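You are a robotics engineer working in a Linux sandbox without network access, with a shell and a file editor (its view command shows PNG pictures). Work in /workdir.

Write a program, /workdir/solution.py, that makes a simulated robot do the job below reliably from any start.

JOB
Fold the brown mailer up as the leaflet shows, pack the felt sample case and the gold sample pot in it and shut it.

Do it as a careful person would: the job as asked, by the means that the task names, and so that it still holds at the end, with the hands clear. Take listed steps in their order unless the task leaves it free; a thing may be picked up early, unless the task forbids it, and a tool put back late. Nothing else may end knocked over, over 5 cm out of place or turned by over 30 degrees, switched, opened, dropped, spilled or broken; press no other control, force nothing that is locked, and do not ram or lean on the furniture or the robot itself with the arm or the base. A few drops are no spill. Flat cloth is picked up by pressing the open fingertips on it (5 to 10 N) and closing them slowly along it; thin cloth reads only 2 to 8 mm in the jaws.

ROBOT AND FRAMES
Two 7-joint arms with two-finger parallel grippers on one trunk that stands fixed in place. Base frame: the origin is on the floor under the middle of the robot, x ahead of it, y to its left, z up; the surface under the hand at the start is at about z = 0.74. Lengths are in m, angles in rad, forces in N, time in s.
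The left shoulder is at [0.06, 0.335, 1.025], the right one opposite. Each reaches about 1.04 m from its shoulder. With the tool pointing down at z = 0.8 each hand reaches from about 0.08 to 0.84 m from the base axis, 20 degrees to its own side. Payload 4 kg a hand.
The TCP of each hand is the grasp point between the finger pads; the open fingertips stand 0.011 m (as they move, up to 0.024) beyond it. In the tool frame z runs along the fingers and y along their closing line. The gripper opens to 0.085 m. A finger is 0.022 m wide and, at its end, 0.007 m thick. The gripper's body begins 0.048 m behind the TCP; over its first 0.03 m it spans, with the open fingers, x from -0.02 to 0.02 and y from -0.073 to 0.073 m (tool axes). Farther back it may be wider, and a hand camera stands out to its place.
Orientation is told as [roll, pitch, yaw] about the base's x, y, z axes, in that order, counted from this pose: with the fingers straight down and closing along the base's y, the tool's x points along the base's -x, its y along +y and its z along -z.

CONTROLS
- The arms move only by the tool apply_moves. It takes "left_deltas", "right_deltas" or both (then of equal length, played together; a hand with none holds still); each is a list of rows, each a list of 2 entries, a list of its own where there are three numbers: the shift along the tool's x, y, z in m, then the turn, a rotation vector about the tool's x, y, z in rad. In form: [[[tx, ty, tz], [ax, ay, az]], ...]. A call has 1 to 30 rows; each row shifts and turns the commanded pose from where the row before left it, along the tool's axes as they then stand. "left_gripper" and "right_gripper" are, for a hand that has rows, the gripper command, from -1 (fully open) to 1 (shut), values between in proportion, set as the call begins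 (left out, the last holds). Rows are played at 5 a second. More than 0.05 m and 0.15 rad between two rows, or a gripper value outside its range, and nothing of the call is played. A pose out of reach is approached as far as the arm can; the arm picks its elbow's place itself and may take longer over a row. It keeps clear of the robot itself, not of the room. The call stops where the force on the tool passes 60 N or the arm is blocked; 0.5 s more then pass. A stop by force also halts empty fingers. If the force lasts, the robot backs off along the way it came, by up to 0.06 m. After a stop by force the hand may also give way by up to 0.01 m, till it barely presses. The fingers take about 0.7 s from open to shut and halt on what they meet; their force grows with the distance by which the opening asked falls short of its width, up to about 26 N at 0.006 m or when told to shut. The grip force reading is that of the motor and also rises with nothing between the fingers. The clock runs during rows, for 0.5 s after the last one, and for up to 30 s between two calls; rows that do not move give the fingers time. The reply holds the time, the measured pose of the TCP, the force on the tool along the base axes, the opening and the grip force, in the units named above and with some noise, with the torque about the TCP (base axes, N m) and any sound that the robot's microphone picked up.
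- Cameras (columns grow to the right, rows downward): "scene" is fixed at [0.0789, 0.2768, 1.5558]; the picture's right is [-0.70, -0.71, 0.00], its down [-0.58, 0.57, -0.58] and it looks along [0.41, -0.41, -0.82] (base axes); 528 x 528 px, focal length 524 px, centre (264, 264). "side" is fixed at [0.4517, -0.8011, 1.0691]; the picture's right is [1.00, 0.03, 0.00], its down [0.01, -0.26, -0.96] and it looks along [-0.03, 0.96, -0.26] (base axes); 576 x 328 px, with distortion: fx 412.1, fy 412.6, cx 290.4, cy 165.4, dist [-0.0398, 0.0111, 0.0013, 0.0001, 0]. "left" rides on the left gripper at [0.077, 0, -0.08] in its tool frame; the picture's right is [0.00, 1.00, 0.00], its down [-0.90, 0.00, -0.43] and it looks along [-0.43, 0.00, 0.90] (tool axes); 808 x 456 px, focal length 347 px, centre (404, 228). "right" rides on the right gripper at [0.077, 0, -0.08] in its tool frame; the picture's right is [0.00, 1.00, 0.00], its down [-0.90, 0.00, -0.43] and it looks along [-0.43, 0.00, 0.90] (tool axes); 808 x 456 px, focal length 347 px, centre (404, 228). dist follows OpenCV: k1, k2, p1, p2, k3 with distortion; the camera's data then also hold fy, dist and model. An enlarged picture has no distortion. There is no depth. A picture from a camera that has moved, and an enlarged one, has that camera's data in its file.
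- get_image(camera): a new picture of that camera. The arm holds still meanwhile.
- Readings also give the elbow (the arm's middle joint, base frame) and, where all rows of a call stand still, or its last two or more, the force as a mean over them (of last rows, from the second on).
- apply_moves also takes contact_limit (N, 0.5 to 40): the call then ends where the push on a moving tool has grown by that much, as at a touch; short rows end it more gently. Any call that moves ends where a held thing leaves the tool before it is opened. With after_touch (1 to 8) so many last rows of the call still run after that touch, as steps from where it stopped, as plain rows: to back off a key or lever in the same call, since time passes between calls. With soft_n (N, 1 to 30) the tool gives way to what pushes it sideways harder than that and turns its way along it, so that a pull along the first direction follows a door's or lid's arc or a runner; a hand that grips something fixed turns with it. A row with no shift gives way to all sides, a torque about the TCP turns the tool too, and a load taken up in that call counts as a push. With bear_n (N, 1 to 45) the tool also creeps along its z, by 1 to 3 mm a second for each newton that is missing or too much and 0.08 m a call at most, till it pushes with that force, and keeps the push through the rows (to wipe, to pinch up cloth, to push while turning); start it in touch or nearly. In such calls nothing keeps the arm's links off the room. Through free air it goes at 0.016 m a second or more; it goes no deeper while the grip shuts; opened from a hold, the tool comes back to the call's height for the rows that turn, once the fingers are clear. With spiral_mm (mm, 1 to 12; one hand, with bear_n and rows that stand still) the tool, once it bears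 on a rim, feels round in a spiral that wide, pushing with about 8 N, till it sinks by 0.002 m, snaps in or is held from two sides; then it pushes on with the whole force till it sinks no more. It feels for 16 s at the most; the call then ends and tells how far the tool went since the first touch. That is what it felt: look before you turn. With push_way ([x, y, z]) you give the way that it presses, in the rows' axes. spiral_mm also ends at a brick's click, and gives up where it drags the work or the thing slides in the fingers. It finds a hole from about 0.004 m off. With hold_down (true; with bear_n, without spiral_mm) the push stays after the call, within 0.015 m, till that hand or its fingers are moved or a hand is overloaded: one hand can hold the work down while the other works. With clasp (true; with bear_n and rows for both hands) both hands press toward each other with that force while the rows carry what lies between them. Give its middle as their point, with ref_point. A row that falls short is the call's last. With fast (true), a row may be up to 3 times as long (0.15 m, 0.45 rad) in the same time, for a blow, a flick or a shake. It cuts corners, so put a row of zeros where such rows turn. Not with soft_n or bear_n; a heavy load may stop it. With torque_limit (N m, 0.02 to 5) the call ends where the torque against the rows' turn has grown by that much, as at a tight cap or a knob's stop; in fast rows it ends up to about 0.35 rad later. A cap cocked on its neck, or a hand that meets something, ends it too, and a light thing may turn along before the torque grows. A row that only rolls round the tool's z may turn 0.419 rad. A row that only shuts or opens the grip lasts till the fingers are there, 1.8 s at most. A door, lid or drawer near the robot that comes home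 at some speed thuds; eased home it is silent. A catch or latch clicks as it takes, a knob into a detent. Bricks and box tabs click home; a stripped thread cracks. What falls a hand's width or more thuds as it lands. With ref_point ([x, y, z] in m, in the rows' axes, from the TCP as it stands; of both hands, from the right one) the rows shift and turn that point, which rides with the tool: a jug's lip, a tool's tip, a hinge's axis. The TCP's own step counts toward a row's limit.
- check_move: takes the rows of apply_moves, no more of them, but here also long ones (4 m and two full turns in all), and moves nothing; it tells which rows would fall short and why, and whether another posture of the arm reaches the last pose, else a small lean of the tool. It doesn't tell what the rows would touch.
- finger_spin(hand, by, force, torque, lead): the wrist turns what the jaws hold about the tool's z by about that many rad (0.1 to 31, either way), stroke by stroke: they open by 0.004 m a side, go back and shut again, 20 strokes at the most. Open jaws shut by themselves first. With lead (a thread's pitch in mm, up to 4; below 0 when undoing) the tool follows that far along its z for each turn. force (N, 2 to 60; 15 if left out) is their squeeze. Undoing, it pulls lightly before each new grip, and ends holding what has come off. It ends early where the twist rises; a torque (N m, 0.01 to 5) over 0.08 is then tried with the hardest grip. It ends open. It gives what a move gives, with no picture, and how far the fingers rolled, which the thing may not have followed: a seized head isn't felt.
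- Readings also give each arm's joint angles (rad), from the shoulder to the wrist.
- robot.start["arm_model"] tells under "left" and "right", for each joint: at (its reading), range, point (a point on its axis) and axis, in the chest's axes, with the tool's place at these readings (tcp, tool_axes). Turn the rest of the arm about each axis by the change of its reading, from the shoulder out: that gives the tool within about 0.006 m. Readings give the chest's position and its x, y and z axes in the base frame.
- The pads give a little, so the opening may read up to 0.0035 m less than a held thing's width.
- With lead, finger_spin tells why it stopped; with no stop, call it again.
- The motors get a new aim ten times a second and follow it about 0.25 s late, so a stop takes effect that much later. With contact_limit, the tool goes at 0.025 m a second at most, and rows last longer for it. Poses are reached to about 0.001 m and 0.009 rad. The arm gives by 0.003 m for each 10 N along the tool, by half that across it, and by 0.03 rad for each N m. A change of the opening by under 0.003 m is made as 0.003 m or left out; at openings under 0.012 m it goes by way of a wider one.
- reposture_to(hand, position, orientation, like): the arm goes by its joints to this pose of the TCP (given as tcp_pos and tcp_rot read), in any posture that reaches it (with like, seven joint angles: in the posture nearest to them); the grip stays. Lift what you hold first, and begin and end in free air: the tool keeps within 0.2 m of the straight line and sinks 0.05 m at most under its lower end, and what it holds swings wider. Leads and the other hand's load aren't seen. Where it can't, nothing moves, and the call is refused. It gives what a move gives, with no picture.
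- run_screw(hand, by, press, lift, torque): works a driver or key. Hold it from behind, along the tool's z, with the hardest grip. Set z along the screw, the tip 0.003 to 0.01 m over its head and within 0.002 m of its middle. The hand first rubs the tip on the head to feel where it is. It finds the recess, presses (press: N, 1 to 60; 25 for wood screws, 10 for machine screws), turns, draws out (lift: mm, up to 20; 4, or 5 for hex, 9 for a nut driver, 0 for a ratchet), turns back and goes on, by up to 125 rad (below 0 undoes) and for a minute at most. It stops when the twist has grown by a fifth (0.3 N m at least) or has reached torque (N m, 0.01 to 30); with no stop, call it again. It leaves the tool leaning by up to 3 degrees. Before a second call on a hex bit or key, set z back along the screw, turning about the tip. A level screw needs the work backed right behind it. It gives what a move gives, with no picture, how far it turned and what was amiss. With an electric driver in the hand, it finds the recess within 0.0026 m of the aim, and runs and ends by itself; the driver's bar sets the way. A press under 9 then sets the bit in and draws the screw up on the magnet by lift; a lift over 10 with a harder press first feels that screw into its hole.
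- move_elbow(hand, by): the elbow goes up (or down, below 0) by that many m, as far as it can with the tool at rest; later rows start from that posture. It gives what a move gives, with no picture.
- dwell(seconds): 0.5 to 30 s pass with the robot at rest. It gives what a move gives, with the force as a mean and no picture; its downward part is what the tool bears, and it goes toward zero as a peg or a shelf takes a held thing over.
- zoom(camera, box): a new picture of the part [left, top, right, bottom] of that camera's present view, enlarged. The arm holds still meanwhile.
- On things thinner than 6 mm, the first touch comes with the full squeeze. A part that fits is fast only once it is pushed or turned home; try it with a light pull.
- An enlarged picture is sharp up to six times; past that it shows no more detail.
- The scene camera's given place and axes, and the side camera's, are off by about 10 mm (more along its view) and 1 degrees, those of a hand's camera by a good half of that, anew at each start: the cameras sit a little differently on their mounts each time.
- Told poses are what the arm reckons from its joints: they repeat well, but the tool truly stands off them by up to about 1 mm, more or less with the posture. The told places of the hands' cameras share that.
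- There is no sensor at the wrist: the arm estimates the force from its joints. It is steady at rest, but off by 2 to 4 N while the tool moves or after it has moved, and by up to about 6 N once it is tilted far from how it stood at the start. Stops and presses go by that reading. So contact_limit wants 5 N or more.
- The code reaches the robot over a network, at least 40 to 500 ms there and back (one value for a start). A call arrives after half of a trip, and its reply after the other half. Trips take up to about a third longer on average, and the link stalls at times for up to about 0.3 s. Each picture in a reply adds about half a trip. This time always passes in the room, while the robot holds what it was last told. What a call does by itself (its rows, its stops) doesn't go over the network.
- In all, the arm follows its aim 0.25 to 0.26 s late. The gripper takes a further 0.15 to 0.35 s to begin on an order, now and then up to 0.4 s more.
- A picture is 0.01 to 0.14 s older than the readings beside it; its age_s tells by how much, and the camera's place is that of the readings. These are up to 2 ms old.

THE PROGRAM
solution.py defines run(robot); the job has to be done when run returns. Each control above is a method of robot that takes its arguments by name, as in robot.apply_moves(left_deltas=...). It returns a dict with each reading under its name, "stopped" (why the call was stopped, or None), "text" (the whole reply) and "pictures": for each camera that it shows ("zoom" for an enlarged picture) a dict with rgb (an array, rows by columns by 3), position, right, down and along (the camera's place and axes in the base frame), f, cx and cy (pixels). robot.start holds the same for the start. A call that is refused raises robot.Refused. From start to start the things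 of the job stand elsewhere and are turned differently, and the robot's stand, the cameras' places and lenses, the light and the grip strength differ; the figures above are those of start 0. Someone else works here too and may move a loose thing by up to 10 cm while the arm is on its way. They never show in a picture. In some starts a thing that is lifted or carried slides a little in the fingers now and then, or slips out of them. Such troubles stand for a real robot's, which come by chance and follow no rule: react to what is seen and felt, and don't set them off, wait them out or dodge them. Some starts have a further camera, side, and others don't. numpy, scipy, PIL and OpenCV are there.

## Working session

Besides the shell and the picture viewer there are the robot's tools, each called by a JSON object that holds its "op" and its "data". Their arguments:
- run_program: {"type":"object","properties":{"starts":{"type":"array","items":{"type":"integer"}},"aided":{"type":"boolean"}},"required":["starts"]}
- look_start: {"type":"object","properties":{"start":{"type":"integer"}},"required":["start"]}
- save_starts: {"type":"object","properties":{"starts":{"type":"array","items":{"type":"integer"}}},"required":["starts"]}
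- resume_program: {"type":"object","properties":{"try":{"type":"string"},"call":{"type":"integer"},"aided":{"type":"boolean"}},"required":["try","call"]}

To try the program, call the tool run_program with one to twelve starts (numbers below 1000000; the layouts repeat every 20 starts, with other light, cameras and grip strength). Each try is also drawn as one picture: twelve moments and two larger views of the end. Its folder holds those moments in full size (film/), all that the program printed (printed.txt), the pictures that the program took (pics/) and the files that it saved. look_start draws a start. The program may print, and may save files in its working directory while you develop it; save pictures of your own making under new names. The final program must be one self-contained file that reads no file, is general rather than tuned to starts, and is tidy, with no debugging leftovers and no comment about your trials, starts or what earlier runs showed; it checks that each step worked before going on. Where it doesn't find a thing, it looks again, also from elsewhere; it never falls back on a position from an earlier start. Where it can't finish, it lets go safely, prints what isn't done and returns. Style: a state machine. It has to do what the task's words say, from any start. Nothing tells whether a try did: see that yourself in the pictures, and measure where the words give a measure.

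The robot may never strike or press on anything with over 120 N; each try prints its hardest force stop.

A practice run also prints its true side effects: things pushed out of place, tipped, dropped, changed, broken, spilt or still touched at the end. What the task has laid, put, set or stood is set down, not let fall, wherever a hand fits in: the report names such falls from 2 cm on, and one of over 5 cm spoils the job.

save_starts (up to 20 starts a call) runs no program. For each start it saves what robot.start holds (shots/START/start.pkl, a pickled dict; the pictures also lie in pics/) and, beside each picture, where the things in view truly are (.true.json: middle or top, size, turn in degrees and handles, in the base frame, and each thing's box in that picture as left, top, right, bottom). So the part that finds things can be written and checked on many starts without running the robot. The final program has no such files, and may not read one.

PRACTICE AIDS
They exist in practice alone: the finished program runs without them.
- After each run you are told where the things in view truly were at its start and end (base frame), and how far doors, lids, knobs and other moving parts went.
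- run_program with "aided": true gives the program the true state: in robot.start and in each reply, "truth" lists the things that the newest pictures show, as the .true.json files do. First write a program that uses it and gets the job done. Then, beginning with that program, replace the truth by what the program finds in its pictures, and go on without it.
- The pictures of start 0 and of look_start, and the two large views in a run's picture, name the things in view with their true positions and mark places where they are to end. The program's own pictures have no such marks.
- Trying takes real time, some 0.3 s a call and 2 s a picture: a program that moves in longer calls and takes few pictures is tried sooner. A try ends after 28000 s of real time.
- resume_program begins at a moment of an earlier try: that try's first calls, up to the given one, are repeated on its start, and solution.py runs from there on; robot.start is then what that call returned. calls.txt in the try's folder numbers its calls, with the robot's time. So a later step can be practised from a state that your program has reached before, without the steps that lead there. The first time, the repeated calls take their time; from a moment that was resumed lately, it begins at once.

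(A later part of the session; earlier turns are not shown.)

{"op": "run_program", "data": {"starts": [14,17], "aided": true}}

```text
start 14: the program ran to its end; ended at 341 s after 244 calls; force stops 0; side effects: none; picture: runs/031_start14/film.png
truly, at the start (base frame, m): brown mailer middle [0.466, -0.018, 0.741], turned -97.0 degrees; felt sample case middle [0.491, 0.345, 0.748], turned 49.0 degrees; brown mailer inside top [0.47, -0.018, 0.743], turned -97.0 degrees; gold sample pot middle [0.426, -0.306, 0.748], turned 153.0 degrees; brown mailer left inner wall middle [0.488, 0.169, 0.741], turned to 0.0 degrees (shut 90.0, open 0.0); brown mailer left wall top middle [0.484, 0.137, 0.741], turned to 0.0 degrees (shut 90.0, open 0.0); brown mailer left outer wall middle [0.481, 0.105, 0.741], turned to -0.0 degrees (shut 90.0, open 0.0); brown mailer left back ear middle [0.564, 0.087, 0.741], turned to 0.0 degrees (shut 90.0, open 0.0); brown mailer left front ear middle [0.396, 0.106, 0.741], turned to -0.0 degrees (shut 90.0, open 0.0); brown mailer left lid wing middle [0.649, 0.066, 0.741], turned to 0.0 degrees (shut 90.0, open 0.0); brown mailer right inner wall middle [0.445, -0.205, 0.741], turned to 0.0 degrees (shut 90.0, open 0.0); brown mailer right wall top middle [0.448, -0.172, 0.741], turned to 0.0 degrees (shut 90.0, open 0.0); brown mailer back wall middle [0.552, -0.028, 0.741], turned to -0.0 degrees (shut 90.0, open 0.0); brown mailer right outer wall middle [0.452, -0.14, 0.741], turned to -0.0 degrees (shut 90.0, open 0.0); brown mailer right back ear middle [0.537, -0.141, 0.741], turned to 0.0 degrees (shut 90.0, open 0.0); brown mailer front wall middle [0.381, -0.008, 0.741], turned to 0.0 degrees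 (shut 90.0, open 0.0)
truly, at the end (base frame, m): brown mailer middle [0.457, -0.015, 0.741], turned -92.0 degrees; felt sample case middle [0.491, 0.345, 0.748], turned 49.0 degrees; brown mailer inside top [0.461, -0.016, 0.743], turned -92.0 degrees; gold sample pot middle [0.426, -0.306, 0.748], turned 153.0 degrees; brown mailer right lid wing middle [0.513, -0.122, 0.856], turned to 1.2 degrees (shut 90.0, open 0.0); brown mailer left lid wing middle [0.521, 0.086, 0.856], turned to 1.2 degrees (shut 90.0, open 0.0); brown mailer left inner wall middle [0.464, 0.166, 0.76], turned to 40.0 degrees (shut 90.0, open 0.0); brown mailer right wall top middle [0.453, -0.106, 0.801], turned to 85.4 degrees (shut 90.0, open 0.0); brown mailer right outer wall middle [0.453, -0.109, 0.771], turned to 89.5 degrees (shut 90.0, open 0.0); brown mailer left wall top middle [0.463, 0.14, 0.742], turned to -0.9 degrees (shut 90.0, open 0.0); brown mailer right inner wall middle [0.454, -0.102, 0.772], turned to 93.9 degrees (shut 90.0, open 0.0); brown mailer right front ear middle [0.368, -0.127, 0.742], turned to 1.3 degrees (shut 90.0, open 0.0); brown mailer left front ear middle [0.377, 0.103, 0.742], turned to 0.1 degrees (shut 90.0, open 0.0); brown mailer left outer wall middle [0.462, 0.107, 0.742], turned to 0.1 degrees (shut 90.0, open 0.0); brown mailer left back ear middle [0.495, 0.082, 0.77], turned to 68.3 degrees (shut 90.0, open 0.0); brown mailer right back ear middle [0.486, -0.107, 0.771], turned to 89.5 degrees (shut 90.0, open 0.0)
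truly, parts that move: brown mailer left inner wall turns from 90 (shut) to 0 (open) degrees: 0 at the start, 0 to 77.8 on the way, 40 at the end; brown mailer left wall top turns from 90 (shut) to 0 (open) degrees: 0 at the start, -0.9 to 12.2 on the way, -0.9 at the end; brown mailer left outer wall turns from 90 (shut) to 0 (open) degrees: -0 at the start, -0.1 to 12.3 on the way, 0.1 at the end; brown mailer left back ear turns from 90 (shut) to 0 (open) degrees: 0 at the start, -76.8 to 129.1 on the way, 68.3 at the end; brown mailer left front ear turns from 90 (shut) to 0 (open) degrees: -0 at the start, -0 to 0.1 on the way, 0.1 at the end; brown mailer left lid wing turns from 90 (shut) to 0 (open) degrees: 0 at the start, 0 to 1.3 on the way, 1.2 at the end; brown mailer right inner wall turns from 90 (shut) to 0 (open) degrees: 0 at the start, 0 to 126.6 on the way, 93.9 at the end; brown mailer right wall top turns from 90 (shut) to 0 (open) degrees: 0 at the start, -0.2 to 85.5 on the way, 85.4 at the end
92 [0.458, -0.014, 0.741] -92.0 0 back88 lbe68 lin64 rbe90 rin95 rout90 rtop85 L[-1,10,13]w86e[0,5,6] R[-5,-3,32]w0e[0,-1,0] E445
spread    #202 t300 [0.458, -0.014, 0.741] -92.0 0 back88 lbe68 lin40 rbe90 rin94 rout90 rtop85 L[0,1,0]w72e[0,0,0] R[-5,-3,32]w0e[1,-1,0] E477
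over      #204 t302 [0.458, -0.014, 0.741] -92.0 0 back88 lbe68 lin40 rbe90 rin94 rout90 rtop85 L[0,1,0]w72e[0,0,0] R[-5,-3,31]w0e[1,-1,0] E409
roll      #206 t303 [0.458, -0.014, 0.741] -92.0 0 back88 lbe68 lin40 rbe90 rin94 rout89 rtop85 L[0,1,0]w53e[-1,0,0] R[-5,-3,33]w0e[1,-1,0] E389
roll      #208 t305 [0.458, -0.014, 0.741] -92.0 0 back88 lbe68 lin40 rbe90 rin94 rout89 rtop85 L[-1,1,0]w37e[0,-1,1] R[-5,-3,32]w0e[1,-1,0] E431
roll      #210 t307 [0.458, -0.014, 0.741] -92.0 0 back88 lbe68 lin40 rbe90 rin94 rout89 rtop86 L[1,0,1]w27e[-1,-1,0] R[-5,-3,32]w0e[1,-1,0] E421
roll      #212 t309 [0.458, -0.014, 0.741] -92.0 0 back88 lbe68 lin40 rbe90 rin94 rout89 rtop86 L[-1,1,0]w19e[-1,0,0] R[-5,-3,32]w0e[1,-1,0] E396
roll      #214 t310 [0.458, -0.014, 0.741] -92.0 0 back88 lbe68 lin40 rbe90 rin94 rout89 rtop86 L[1,0,1]w13e[-1,0,0] R[-4,-2,32]w0e[1,-1,0] E293
press     #219 t317 [0.457, -0.015, 0.741] -92.0 0 back88 lbe68 lin40 rin94 rtop85 tuck4 L[2,0,1]w13e[0,0,0] R[-1,-1,-2]w0e[-1,0,0] E294
shut      #222 t320 [0.457, -0.015, 0.741] -92.0 0 back88 lbe68 lin40 rin94 rtop85 tuck4 L[2,0,0]w0e[0,0,0] R[-1,-1,-2]w0e[-1,0,0] E294
open      #224 t321 [0.457, -0.015, 0.741] -92.0 0 back88 lbe68 lin40 rin94 rtop85 tuck4 L[2,0,0]w14e[0,0,0] R[-1,-1,-2]w0e[-1,0,0] E293
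press     #226 t322 [0.457, -0.015, 0.741] -92.0 0 back88 lbe68 lin40 rin94 rtop85 tuck4 L[2,0,0]w14e[0,0,0] R[0,0,-2]w0e[0,0,0] E293
shut      #229 t325 [0.457, -0.015, 0.741] -92.0 0 back88 lbe68 lin40 rin94 rtop85 tuck4 L[2,-1,0]w0e[0,0,0] R[0,0,-2]w0e[0,0,0] E294
open      #231 t326 [0.457, -0.015, 0.741] -92.0 0 back88 lbe68 lin40 rin94 rtop85 tuck4 L[2,0,0]w14e[0,0,0] R[-1,0,-2]w0e[0,0,0] E293
press     #233 t328 [0.457, -0.015, 0.741] -92.0 0 back88 lbe68 lin40 rin94 rtop85 tuck4 L[2,0,0]w14e[0,0,0] R[1,0,-2]w0e[-1,1,0] E293
shut      #236 t330 [0.457, -0.015, 0.741] -92.0 0 back88 lbe68 lin40 rin94 rtop85 tuck4 L[2,0,0]w0e[0,0,0] R[1,0,-1]w0e[-1,1,0] E294
open      #238 t332 [0.457, -0.015, 0.741] -92.0 0 back88 lbe68 lin40 rin94 rtop85 tuck4 L[2,0,0]w14e[0,0,0] R[1,0,-1]w0e[-1,1,0] E293
free      #243 t339 [0.457, -0.015, 0.741] -92.0 0 lbe68 lin40 rbe90 rin94 rout90 rtop85 L[0,0,-1]w26e[0,0,0] R[-1,-2,-2]w0e[0,0,0] E451

start 17: the program ran to its end; ended at 291 s after 211 calls; force stops 0; side effects: assay box is still touched; picture: runs/031_start17/film.png
truly, at the start (base frame, m): brown mailer middle [0.455, -0.051, 0.741], turned -60.0 degrees; felt sample case middle [0.433, 0.269, 0.748], turned -105.0 degrees; brown mailer inside top [0.459, -0.049, 0.743], turned -60.0 degrees; gold sample pot middle [0.542, -0.315, 0.748], turned 82.0 degrees; brown mailer right inner wall middle [0.55, -0.214, 0.741], turned to 0.0 degrees (shut 90.0, open 0.0); brown mailer right front ear middle [0.44, -0.193, 0.741], turned to -0.0 degrees (shut 90.0, open 0.0); brown mailer right wall top middle [0.533, -0.186, 0.741], turned to 0.0 degrees (shut 90.0, open 0.0); brown mailer right outer wall middle [0.517, -0.157, 0.741], turned to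 -0.0 degrees (shut 90.0, open 0.0); brown mailer right back ear middle [0.586, -0.108, 0.741], turned to 0.0 degrees (shut 90.0, open 0.0); brown mailer front wall middle [0.381, -0.094, 0.741], turned to 0.0 degrees (shut 90.0, open 0.0); brown mailer left back ear middle [0.471, 0.091, 0.741], turned to 0.0 degrees (shut 90.0, open 0.0); brown mailer left wall top middle [0.377, 0.084, 0.741], turned to 0.0 degrees (shut 90.0, open 0.0); brown mailer left outer wall middle [0.394, 0.056, 0.741], turned to -0.0 degrees (shut 90.0, open 0.0); brown mailer left inner wall middle [0.361, 0.112, 0.741], turned to 0.0 degrees (shut 90.0, open 0.0); brown mailer left lid wing middle [0.552, 0.125, 0.741], turned to 0.0 degrees (shut 90.0, open 0.0); brown mailer back wall middle [0.53, -0.008, 0.741], turned to -0.0 degrees (shut 90.0, open 0.0)
truly, at the end (base frame, m): brown mailer middle [0.464, -0.057, 0.741], turned -91.0 degrees; felt sample case middle [0.433, 0.269, 0.748], turned -105.0 degrees; brown mailer inside top [0.468, -0.057, 0.743], turned -91.0 degrees; gold sample pot middle [0.542, -0.315, 0.748], turned 82.0 degrees; brown mailer right inner wall middle [0.463, -0.144, 0.773], turned to 99.4 degrees (shut 90.0, open 0.0); brown mailer left inner wall middle [0.467, 0.128, 0.755], turned to 27.2 degrees (shut 90.0, open 0.0); brown mailer right outer wall middle [0.463, -0.151, 0.771], turned to 89.6 degrees (shut 90.0, open 0.0); brown mailer right wall top middle [0.463, -0.148, 0.801], turned to 79.8 degrees (shut 90.0, open 0.0); brown mailer right back ear middle [0.496, -0.148, 0.771], turned to 89.5 degrees (shut 90.0, open 0.0); brown mailer back wall middle [0.522, -0.058, 0.771], turned to 87.6 degrees (shut 90.0, open 0.0); brown mailer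 front wall middle [0.379, -0.056, 0.742], turned to 0.1 degrees (shut 90.0, open 0.0); brown mailer left wall top middle [0.467, 0.099, 0.742], turned to 0.3 degrees (shut 90.0, open 0.0); brown mailer lid middle [0.514, -0.058, 0.855], turned to 12.5 degrees (shut 90.0, open 0.0); brown mailer right front ear middle [0.378, -0.171, 0.742], turned to 1.3 degrees (shut 90.0, open 0.0); brown mailer left outer wall middle [0.466, 0.066, 0.742], turned to 0.0 degrees (shut 90.0, open 0.0); brown mailer right lid wing middle [0.512, -0.162, 0.855], turned to 0.4 degrees (shut 90.0, open 0.0)
truly, parts that move: brown mailer right inner wall turns from 90 (shut) to 0 (open) degrees: 0 at the start, 0 to 122.6 on the way, 99.4 at the end; brown mailer right front ear turns from 90 (shut) to 0 (open) degrees: -0 at the start, -0 to 1.7 on the way, 1.3 at the end; brown mailer right wall top turns from 90 (shut) to 0 (open) degrees: 0 at the start, -0.2 to 80 on the way, 79.8 at the end; brown mailer right outer wall turns from 90 (shut) to 0 (open) degrees: -0 at the start, -0.1 to 94.7 on the way, 89.6 at the end; brown mailer right back ear turns from 90 (shut) to 0 (open) degrees: 0 at the start, -61.2 to 130.1 on the way, 89.5 at the end; brown mailer front wall turns from 90 (shut) to 0 (open) degrees: 0 at the start, 0 to 0.1 on the way, 0.1 at the end; brown mailer left back ear turns from 90 (shut) to 0 (open) degrees: 0 at the start, -61.2 to 126.2 on the way, 62.8 at the end; brown mailer left wall top turns from 90 (shut) to 0 (open) degrees: 0 at the start, -0.4 to 2.2 on the way, 0.3 at the end
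  #165 t241 [0.453, -0.055, 0.741] -90.0 0 back74 lbe63 lid16 rbe90 rin122 rout90 rtop16 L[-4,6,31]w0e[0,0,0] R[3,1,14]w27e[2,3,4] E293
roll      #167 t242 [0.453, -0.055, 0.741] -90.0 0 back75 lbe63 lid16 rbe89 rin117 rout90 rtop30 L[-3,6,30]w0e[0,0,0] R[0,-4,38]w26e[4,4,18] E293
press     #172 t252 [0.453, -0.055, 0.741] -90.0 0 back79 lbe63 lid16 rbe89 rin113 rout89 rtop52 tuck4 L[-3,3,18]w0e[0,-3,11] R[2,-4,20]w19e[4,1,10] E307
shut      #175 t254 [0.453, -0.055, 0.742] -90.0 0 back80 lbe63 lid16 rbe89 rin115 rout90 rtop58 tuck4 L[-3,4,17]w0e[0,-2,11] R[3,-4,16]w14e[4,1,8] E216
open      #177 t256 [0.453, -0.056, 0.743] -90.0 1 back81 lbe63 lid16 rbe90 rin116 rout90 rtop58 tuck4 L[-3,4,15]w0e[0,-2,9] R[4,-4,5]w14e[0,0,1] E215
press     #179 t257 [0.454, -0.056, 0.743] -91.0 1 back81 lbe63 lid16 rbe90 rin114 rout90 rtop61 tuck4 L[-3,3,19]w0e[1,-2,12] R[4,-4,4]w14e[0,-1,0] E215
shut      #182 t259 [0.454, -0.056, 0.743] -91.0 1 back82 lbe63 lid15 rbe90 rin116 rout90 rtop64 tuck4 L[-3,4,19]w0e[1,-2,12] R[2,-6,2]w9e[0,-2,0] E215
open      #184 t261 [0.454, -0.056, 0.744] -91.0 2 back82 lbe63 lid15 rbe90 rin106 rout90 rtop68 tuck4 L[-2,2,18]w0e[1,-3,12] R[2,-4,1]w15e[0,0,0] E214
press     #186 t262 [0.454, -0.056, 0.744] -91.0 1 back82 lbe63 lid14 rbe90 rin103 rout90 rtop71 tuck4 L[-3,2,22]w0e[1,-3,15] R[1,-4,1]w15e[0,0,0] E214
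shut      #189 t265 [0.455, -0.056, 0.742] -91.0 1 back83 lbe63 lid14 rbe90 rin108 rout90 rtop72 tuck4 L[-4,5,23]w0e[2,-2,14] R[1,-5,3]w10e[0,-2,0] E215
  # 190 heard: click, click
open      #191 t267 [0.455, -0.056, 0.744] -91.0 1 back83 lbe63 lid14 rbe90 rin99 rout90 rtop80 tuck4 L[-3,3,21]w0e[1,-3,14] R[3,-5,2]w15e[0,0,0] E213
free      #196 t275 [0.463, -0.056, 0.741] -91.0 0 lbe63 lid13 rbe90 rin99 rout90 rtop80 tuck2 L[0,-2,0]w0e[0,-1,-1] R[1,-2,1]w26e[-1,1,1] E379
frame [463.2 -55.9 -91.2]
frame [464.4 -56.6 -90.8]
lifted    #208 t289 [0.465, -0.057, 0.741] -91.0 0 back88 lbe63 lin61 ltop2 rbe90 rin99 rout90 rtop80 L[-4,10,13]w86e[0,7,5] R[-2,-4,32]w0e[0,-1,0] E409
  # 210 the left upper arm leant on something, up to 18 N
  # 210 stopped in row 4 (left hand): the arm was blocked (upper arm on something outside); the commanded pose is now the measured one
TROUBLE stopped in row 4 (left hand): the arm was blocked (upper arm on something outside); the commanded pose is now the measured one
trouble   #211 t291 [0.464, -0.057, 0.741] -91.0 0 back88 lin27 lid12 rbe90 rin99 rout90 rtop80 L[0,-1,0]w0e[0,0,0] R[-1,-3,7]w0e[0,0,0] E438
```

```bash
cd /workdir; for s in 14 17; do grep -v '^shut\|^open' runs/031_start$s/printed.txt | head -38 | cut -c1-170; echo; done
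```

```text
frame [466.4 -17.7 -96.6]
frame [466.4 -17.7 -96.6]
slid      #14 t19 [0.362, -0.01, 0.741] -94.0 0  L[5,-1,11]w0e[4,-1,4] R[3,-2,12]w0e[4,0,4] E369
frame [360.3 -10.  -94. ]
slid      #23 t29 [0.351, -0.01, 0.741] -92.0 0  L[6,2,10]w0e[5,0,5] R[3,-2,11]w0e[3,0,4] E164
frame [348.8 -10.7 -91.8]
lifted    #34 t45 [0.348, -0.011, 0.741] -92.0 0 tuck59 L[-4,5,31]w86e[0,-1,0] R[7,-4,6]w86e[5,-3,4] E191
pinched   #39 t51 [0.348, -0.011, 0.741] -92.0 0 tuck77 L[-4,5,31]w86e[0,-1,0] R[2,-1,3]w3e[0,-1,3] E92
swung     #47 t66 [0.347, -0.012, 0.741] -92.0 0 back125 lid7 tuck-28 L[-2,1,32]w52e[0,0,-1] R[0,-1,4]w3e[0,0,0] E189
let go    #51 t73 [0.347, -0.012, 0.742] -92.0 0 back58 tuck4 L[-2,2,32]w52e[0,0,-1] R[0,-1,-1]w40e[0,0,-1] E179
behind    #53 t78 [0.347, -0.012, 0.742] -92.0 0 back58 tuck4 L[-3,2,32]w52e[0,0,-1] R[1,-2,-2]w0e[0,0,-1] E179
creased   #60 t87 [0.347, -0.012, 0.741] -92.0 0 back163 lbe-77 rbe-77 L[-3,2,32]w52e[0,0,-1] R[15,-7,37]w0e[15,2,20] E179
back      #63 t93 [0.347, -0.012, 0.742] -92.0 0 back92 lbe-37 rbe-37 L[-3,2,33]w52e[0,0,-1] R[-1,-2,-1]w0e[1,0,0] E179
  # 64 stopped in row 2 (left hand): the held thing left the tool; the commanded pose is now the measured one
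frame [347.  -12.3 -91.8]
slid      #74 t110 [0.433, -0.012, 0.742] -90.0 0 lbe-37 rbe-37 L[-6,2,11]w0e[-1,0,5] R[-5,-2,11]w0e[-2,0,5] E206
frame [433.9 -12.4 -90.3]
slid      #83 t120 [0.451, -0.011, 0.742] -90.0 0 lbe-37 rbe-37 L[-5,0,11]w0e[-1,0,5] R[-6,-3,10]w0e[-2,0,5] E131
frame [451.  -11.3 -90. ]
frame [451.2 -10.9 -90. ]
lifted    #96 t140 [0.454, -0.011, 0.741] -91.0 0 back86 rbe-37 L[0,1,-1]w44e[1,-1,0] R[-2,-6,31]w0e[1,0,0] E147
behind    #99 t144 [0.454, -0.011, 0.741] -91.0 0 back86 lbe-37 rbe-37 L[-1,-1,-1]w0e[1,-1,0] R[-2,-6,30]w0e[1,1,0] E83
creased   #103 t151 [0.454, -0.01, 0.741] -91.0 0 back86 lbe-37 rbe-37 L[-1,0,0]w0e[1,-1,0] R[-2,-5,30]w0e[1,1,0] E80
front     #106 t154 [0.454, -0.01, 0.741] -91.0 0 back86 lbe-37 rbe-37 L[0,1,0]w0e[1,-1,0] R[-2,-5,30]w0e[1,1,0] E121
ear       #109 t162 [0.454, -0.01, 0.741] -91.0 0 back83 lbe129 rbe-37 L[-1,3,0]w0e[1,0,-1] R[-2,-5,31]w0e[1,1,0] E177
ear       #115 t178 [0.454, -0.01, 0.741] -91.0 0 back82 lbe68 rbe-37 L[0,-1,-1]w0e[0,0,0] R[-2,-5,32]w0e[2,1,0] E445
ears      #117 t179 [0.454, -0.01, 0.741] -91.0 0 back82 lbe68 rbe-37 L[1,-1,0]w0e[-1,1,0] R[-2,-5,33]w0e[2,1,0] E424
frame [453.4 -11.1 -91. ]
ear       #128 t200 [0.453, -0.011, 0.741] -91.0 0 back84 lbe68 rbe130 L[-6,8,33]w0e[0,0,-1] R[0,-2,-1]w0e[-1,0,1] E423
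ear       #133 t213 [0.454, -0.012, 0.741] -91.0 0 back84 lbe68 rbe66 L[-6,8,32]w0e[1,0,-1] R[0,0,-2]w0e[-1,0,0] E321
ears      #135 t215 [0.454, -0.012, 0.741] -91.0 0 back84 lbe68 rbe66 L[-5,7,32]w0e[1,-1,-1] R[1,-2,1]w0e[0,0,-1] E320
lifted    #139 t224 [0.454, -0.012, 0.741] -91.0 0 back84 lbe68 rbe66 rin65 L[-5,7,32]w0e[0,0,0] R[-2,-12,17]w86e[1,-6,6] E320
spread    #144 t232 [0.454, -0.012, 0.741] -91.0 0 back74 lbe68 rbe78 rin50 rout58 rtop8 L[-5,7,32]w0e[0,0,0] R[-1,-2,0]w72e[-1,-1,0] E320
over      #146 t235 [0.454, -0.012, 0.741] -91.0 0 back74 lbe68 rbe102 rin72 rout94 rtop13 L[-5,7,32]w0e[0,0,0] R[2,-2,3]w72e[0,-1,1] E320
roll      #148 t236 [0.454, -0.012, 0.741] -91.0 0 back74 lbe68 rbe92 rin77 rout91 rtop11 L[-5,7,33]w0e[0,0,0] R[2,-2,0]w53e[0,-1,1] E320
roll      #150 t238 [0.454, -0.012, 0.741] -91.0 0 back74 lbe68 rbe89 rin84 rout89 rtop10 L[-5,6,32]w0e[0,0,0] R[0,0,1]w38e[-1,0,1] E320
roll      #152 t240 [0.454, -0.012, 0.741] -91.0 0 back74 lbe68 rbe89 rin117 rout88 rtop6 L[-5,7,33]w0e[0,0,0] R[0,-3,1]w29e[1,-1,1] E320
roll      #154 t241 [0.454, -0.012, 0.741] -91.0 0 back74 lbe68 rbe90 rin126 rout90 rtop9 L[-5,6,32]w0e[0,0,0] R[3,0,19]w24e[2,2,9] E320

frame [455.3 -51.  -60. ]
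frame [455.3 -51.  -60. ]
slid      #14 t20 [0.378, -0.062, 0.741] -75.0 0  L[-1,0,11]w0e[1,-1,5] R[8,1,11]w0e[5,1,5] E315
frame [376.7 -62.3 -75.4]
slid      #23 t30 [0.356, -0.057, 0.741] -84.0 0  L[-2,1,11]w0e[1,-1,5] R[7,-3,11]w0e[5,-1,5] E137
frame [355.2 -56.6 -84.2]
slid      #32 t39 [0.35, -0.056, 0.741] -87.0 0  L[-4,1,11]w0e[0,-1,4] R[8,-3,10]w0e[4,0,5] E137
lifted    #41 t54 [0.349, -0.055, 0.741] -88.0 0 tuck14 L[-4,2,32]w86e[1,-1,0] R[2,-1,-1]w85e[-1,0,-1] E179
pinched   #46 t59 [0.349, -0.056, 0.741] -88.0 0 tuck72 L[-4,2,31]w86e[1,-1,0] R[-1,-4,11]w6e[-1,-1,7] E73
swung     #54 t74 [0.354, -0.063, 0.744] -86.0 2 back108 lin3 lout-7 lid34 tuck-37 L[-3,1,31]w52e[0,0,-1] R[0,6,6]w4e[0,3,1] E178
let go    #58 t80 [0.355, -0.064, 0.742] -85.0 0 back48 lid16 tuck4 L[-3,1,31]w52e[0,-1,-1] R[0,-1,-1]w40e[0,-1,-1] E177
behind    #60 t85 [0.355, -0.064, 0.742] -85.0 0 back48 lid16 tuck4 L[-2,1,31]w52e[0,-1,-1] R[0,-1,0]w0e[1,0,-1] E177
creased   #67 t94 [0.352, -0.064, 0.741] -86.0 0 back159 lbe-61 lid16 rbe-61 L[-3,0,31]w52e[-1,-1,-1] R[12,-3,38]w0e[12,0,19] E177
back      #71 t100 [0.352, -0.064, 0.742] -86.0 0 back91 lbe-32 rbe-32 L[-3,0,31]w52e[0,-1,-1] R[2,-1,-1]w0e[1,0,0] E177
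  # 72 stopped in row 2 (left hand): the held thing left the tool; the commanded pose is now the measured one
frame [352.  -64.  -86.3]
slid      #82 t115 [0.429, -0.056, 0.742] -88.0 0 lbe-32 rbe-32 L[-4,1,10]w0e[-1,-1,5] R[-2,-1,10]w0e[1,-1,5] E203
frame [429.1 -56.3 -88.1]
slid      #91 t124 [0.449, -0.055, 0.742] -89.0 0 lbe-32 rbe-32 L[-5,-2,10]w0e[-2,0,5] R[-4,-1,13]w0e[-2,-1,5] E124
frame [449.4 -55.  -89.1]
frame [449.3 -54.9 -89. ]
lifted    #104 t144 [0.453, -0.054, 0.741] -90.0 0 back85 lid16 rbe-32 L[-1,-1,0]w44e[0,0,0] R[0,-6,33]w0e[2,0,0] E143
behind    #107 t147 [0.453, -0.054, 0.741] -90.0 0 back85 lid16 rbe-32 tuck4 L[0,0,-2]w0e[0,0,0] R[0,-6,32]w0e[2,0,0] E67
creased   #115 t156 [0.453, -0.054, 0.741] -90.0 0 back85 lbe-32 lid16 rbe-32 L[0,-1,-1]w0e[0,0,0] R[0,-6,32]w0e[2,1,0] E64
front     #118 t159 [0.453, -0.054, 0.741] -90.0 0 back85 lid16 rbe-32 tuck4 L[0,-2,-1]w0e[0,0,-1] R[0,-6,32]w0e[2,1,0] E103
ear       #121 t166 [0.453, -0.054, 0.741] -90.0 0 back82 lbe126 lid16 rbe-32 L[0,0,-1]w0e[0,0,0] R[0,-6,32]w0e[2,1,0] E149
ear       #126 t181 [0.453, -0.054, 0.741] -90.0 0 back82 lbe63 lid16 rbe-32 L[0,-1,0]w0e[0,0,-1] R[0,-4,32]w0e[2,1,0] E418
ears      #128 t182 [0.453, -0.054, 0.741] -90.0 0 back82 lbe63 lid16 rbe-32 L[1,-1,0]w0e[0,1,0] R[0,-4,32]w0e[2,1,0] E394
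frame [452.4 -54.1 -90.2]
ear       #139 t204 [0.452, -0.054, 0.741] -90.0 0 back82 lbe63 lid16 rbe130 L[-5,8,32]w0e[0,0,-1] R[2,-2,2]w0e[0,0,0] E393
ear       #144 t217 [0.453, -0.055, 0.741] -90.0 0 back82 lbe63 lid16 rbe68 L[-4,7,31]w0e[0,-1,-1] R[3,-2,1]w0e[0,0,1] E293
ears      #146 t218 [0.453, -0.055, 0.741] -90.0 0 back82 lbe63 lid16 rbe68 L[-5,7,32]w0e[0,-1,-1] R[1,0,-1]w0e[0,-1,0] E293
lifted    #150 t226 [0.453, -0.055, 0.741] -90.0 0 back82 lbe63 lid16 rbe68 rin66 L[-4,7,31]w0e[0,0,0] R[-1,-13,16]w86e[0,-5,6] E293
spread    #155 t233 [0.453, -0.055, 0.741] -90.0 0 back74 lbe63 lid16 rbe78 rin50 rout58 rtop8 L[-4,7,31]w0e[0,0,0] R[2,-3,1]w72e[0,0,0] E293
over      #157 t236 [0.453, -0.055, 0.741] -90.0 0 back74 lbe63 lid16 rbe107 rin70 rout95 rtop14 L[-4,7,32]w0e[0,0,0] R[4,-3,6]w72e[0,0,1] E293
roll      #159 t237 [0.453, -0.055, 0.741] -90.0 0 back74 lbe63 lid16 rbe95 rin76 rout92 rtop12 L[-4,6,31]w0e[0,0,0] R[5,-3,3]w53e[0,0,0] E293
roll      #161 t238 [0.453, -0.055, 0.741] -90.0 0 back74 lbe63 lid16 rbe90 rin84 rout90 rtop10 L[-4,6,31]w0e[0,0,0] R[1,-3,2]w39e[-2,0,0] E293
roll      #163 t239 [0.453, -0.055, 0.741] -90.0 0 back74 lbe63 lid16 rbe92 rin112 rout91 rtop10 L[-4,6,31]w0e[0,0,0] R[3,-1,6]w28e[0,0,2] E293
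```

View /workdir/runs/031_start14/s2.png

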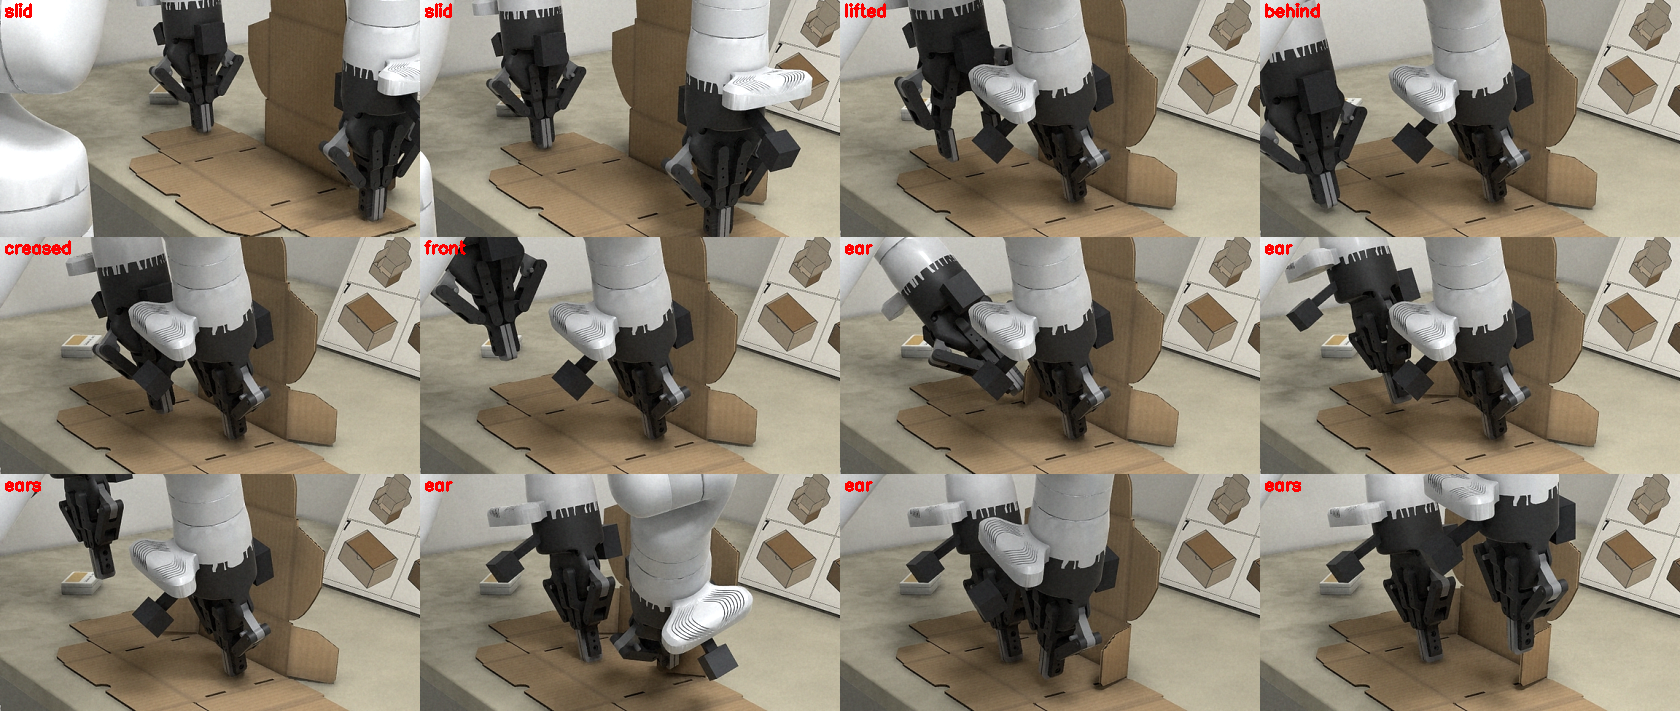

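```bash
cd /workdir; ls; ls dev; cat dev/motion.py
```

```text
dev
m0.png
m1.png
pics
runs
shots
solution.py
start0
t.png
base.py
e1.py
e2.py
e3.py
e4.py
fold.py
geo.py
handpics.py
ik.py
k1.py
k2.py
l1.py
l2.py
l3.py
l4.py
lay.py
lrun.py
lsim.py
motion.py
real.py
rect.py
rect2.py
seat.py
seq.py
t1.py
true_poses.npy
wall.py
import re

import cv2
import numpy as np
from scipy.spatial.transform import Rotation

FINGERS_DOWN = np.diag([-1.0, 1.0, -1.0])
OPEN = 85.0
STIFFNESS = 2.1
ROLL = 18.0


class Trouble(Exception):
    """A step did not go as it should."""


def sin(a):
    return np.sin(np.radians(a))


def cos(a):
    return np.cos(np.radians(a))


def turn(vector_deg):
    return Rotation.from_rotvec(np.array(vector_deg, float), degrees=True).as_matrix()


def leaning(lean):
    """The rotation that tips an upright hand's wrist toward +x and +y by these angles."""
    return turn([-lean[1], lean[0], 0])


def tip_length(width):
    """How far the fingertips stand beyond the TCP at this opening."""
    return np.sqrt(57.5 ** 2 - (37 - (85.4 - width) / 2) ** 2) - 33


def tool_axes(pose):
    """A pose is x, y, z (mm), the bearing of the hand's camera and the hand's lean (degrees)."""
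    return leaning(pose[4:6]) @ turn([0, 0, pose[3] + 180]) @ FINGERS_DOWN


class Frame:
    """A level frame on the table: origin (mm, base frame) and heading of its x axis."""

    def __init__(self, x, y, z, yaw):
        self.origin, self.yaw = np.array([x, y, z], float), yaw
        self.axes = turn([0, 0, yaw])

    def world(self, points):
        return self.origin + np.asarray(points, float) @ self.axes.T

    def local(self, points):
        return (np.asarray(points, float) - self.origin) @ self.axes


class Hand:
    """One gripper. Its moves are written for the right hand; the left one mirrors them."""

    def __init__(self, name):
        self.name, self.side = name, 1 if name == "right" else -1
        self.aim = np.array([0, 0, 0, -180.0, 0, 0])
        self.pose, self.force = self.aim.copy(), np.zeros(3)
        self.width = self.opening = OPEN

    def read(self, reply):
        axes = Rotation.from_euler("xyz", reply[self.name + "_tcp_rot"]).as_matrix()
        up = axes[:, 2]
        lean = up[:2] * np.degrees(np.arctan2(np.hypot(*up[:2]), up[2])) / max(np.hypot(*up[:2]), 1e-9)
        level = leaning(lean).T @ axes
        spin = np.degrees(np.arctan2(level[1, 0], level[0, 0])) - 180
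        spin += 360 * round((self.aim[3] - spin) / 360)
        self.pose = np.array([*np.array(reply[self.name + "_tcp_pos"]) * 1000, spin, *lean])
        self.force = np.array(reply[self.name + "_ft_force"])
        self.opening = reply[self.name + "_gripper_width"] * 1000

    def place(self, frame, at, spin, lean=(0, 0), ref=(0, 0, 0), width=None):
        """The pose that puts the point `ref` (from between the fingertips, hand upright) at `at`."""
        flip = np.array([self.side, 1, 1])
        lean = np.array(lean) * flip[:2]
        spin = spin if self.side > 0 else -180 - spin
        reach = np.array(ref) * flip - [0, 0, tip_length(self.width if width is None else width)]
        tcp = frame.world(np.array(at) * flip - leaning(lean) @ reach)
        return np.array([*tcp, spin + frame.yaw, *(frame.axes[:2, :2] @ lean)])

    def shifted(self, x=0, y=0, z=0):
        return self.aim + [x, y, z, 0, 0, 0]

    @staticmethod
    def pushing(pose, force):
        """What to command so that a hand held at this pose pushes with this force (N, base axes)."""
        axes = tool_axes(pose)
        return pose + [*(axes @ (axes.T @ force / [1.5, 1.5, 2.4])), 0, 0, 0]

    def spun(self, frame, spin):
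        pose = self.aim.copy()
        pose[3] = self.place(frame, (0, 0, 0), spin)[3]
        return pose

    def drawn_back(self, by):
        return self.shifted(*(-by * tool_axes(self.aim)[:, 2]))


class Arms:
    """Plays paths of poses as rows and keeps track of what was commanded."""

    def __init__(self, robot):
        self.robot, self.clicks = robot, 0
        self.left, self.right = Hand("left"), Hand("right")
        self.hands = self.left, self.right
        self.take(robot.start if "left_tcp_pos" in robot.start else robot.dwell(seconds=0.5))
        for hand in self.hands:
            hand.aim, hand.width = hand.pose.copy(), min(hand.opening, OPEN)

    def other(self, hand):
        return self.left if hand is self.right else self.right

    def take(self, reply):
        self.reply = reply
        self.clicks += sum(line.count("click") for line in reply["text"].splitlines() if line.startswith("heard"))
        for hand in self.hands:
            hand.read(reply)

    @staticmethod
    def steps(start, poses, step, swing):
        path = []
        for pose in poses:
            change = pose - start
            angle = Rotation.from_matrix(tool_axes(start).T @ tool_axes(pose)).magnitude()
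            angle = max(np.degrees(angle), abs(change[3]) + 0.3 * np.hypot(*change[4:]))
            only_rolls = not change[[0, 1, 2, 4, 5]].any()
            n = int(max(np.linalg.norm(change[:3]) / step, angle / (ROLL if only_rolls else swing))) + 1
            path += [start + change * (i + 1) / n for i in range(n)]
            start = pose
        return path

    def move(self, paths, widths=None, step=45.0, swing=7.5, **options):
        """paths: hand -> pose or poses; widths: hand -> opening, set as the move begins."""
        widths = dict(widths or {})
        paths = {**{hand: hand.aim for hand in widths}, **paths}
        paths = {h: self.steps(h.aim, np.reshape(p, (-1, 6)), step, swing) for h, p in paths.items()}
        count = max(len(path) for path in paths.values())
        for hand, width in widths.items():
            count = max(count, 1 + int(abs(width - hand.width) / 25))
        for path in paths.values():
            path += [path[-1]] * (count - len(path))
        first = 0
        while first < count:
            call = dict(options)
            for hand, path in paths.items():
                rows = []
                for pose in path[first:first + 30]:
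                    axes = tool_axes(hand.aim)
                    rows.append([(axes.T @ (pose - hand.aim)[:3] / 1000).tolist(),
                                 Rotation.from_matrix(axes.T @ tool_axes(pose)).as_rotvec().tolist()])
                    hand.aim = pose
                call[hand.name + "_deltas"] = rows
                if hand in widths:
                    hand.width = widths.pop(hand)
                    call[hand.name + "_gripper"] = float(np.clip(1 - 2 * hand.width / OPEN, -1, 1))
            self.take(self.robot.apply_moves(**call))
            stop, text = self.reply["stopped"], self.reply["text"]
            short = [hand for hand in paths if f"{hand.name} hand out of reach" in text]
            for hand in self.hands if stop else short:
                hand.aim = hand.pose.copy()
            if short and max(np.linalg.norm((h.pose - paths[h][first:first + 30][-1])[:3]) for h in short) > 4 and not stop:
                raise Trouble(f"the {short[0].name} hand does not reach")
            if not stop:
                first += 30
            elif "left the tool" in stop:
                done = first + int(re.search(r"stopped in row (\d+)", text).group(1)) - 1
                return self.move({h: path[done:] for h, path in paths.items()}, None, step * 1.05, swing * 1.05, **options)
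            elif "contact_limit" in options and "passed its limit" not in stop:
                return False
            else:
                raise Trouble(stop)
        return True

    def touch(self, hand, depth=20.0, limit=6.0):
        """Lowers the hand till it touches; tells whether it did."""
        return not self.move({hand: hand.shifted(z=-depth)}, step=3.0, contact_limit=limit)

    def bear(self, hand, force, path=None, **options):
        """Presses straight down with this force, through the path and on after it."""
        way = (tool_axes(hand.aim).T @ [0, 0, -1]).tolist()
        self.move({hand: [hand.aim] * 3 if path is None else path}, bear_n=force, hold_down=True,
                  push_way=way, **options)

    def press_to(self, hand, goal, limit=47.0):
        """Makes up for the arm's give till the hand is at the goal or pushes with the limit."""
        for _ in range(5):
            miss = (goal - hand.pose)[:3]
            room = (limit - np.linalg.norm(hand.force)) / STIFFNESS
            size = np.linalg.norm(miss)
            if size < 1.2 or room < 1.5:
                break
            self.move({hand: hand.shifted(*(miss * min(1.4, room / size)))}, step=4)
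        return np.linalg.norm((goal - hand.pose)[:3])

    def ease_off(self, hand, by=35.0):
        """Takes a pressing hand up into free air, where its readings tell its commanded pose again."""
        self.travel({hand: hand.shifted(z=by)}, step=15)

    def travel(self, paths, widths=None, **options):
        """A move that ends in free air, where the readings tell the commanded pose again."""
        goals = {hand: np.reshape(poses, (-1, 6))[-1] for hand, poses in paths.items()}
        self.move(paths, widths, **options)
        for _ in range(2):
            missed = {hand: goal for hand, goal in goals.items() if np.linalg.norm((hand.pose - goal)[:3]) > 1.8}
            if not missed:
                return True
            for hand in missed:
                hand.aim = hand.pose.copy()
            self.move(missed)
        return all(np.linalg.norm((hand.pose - goal)[:3]) < 4 for hand, goal in goals.items())

    def tuck_elbow(self):
        """Raises the left elbow as far as it goes, which keeps it off the wall at that side."""
        self.take(self.robot.move_elbow(hand="left", by=0.15))
```

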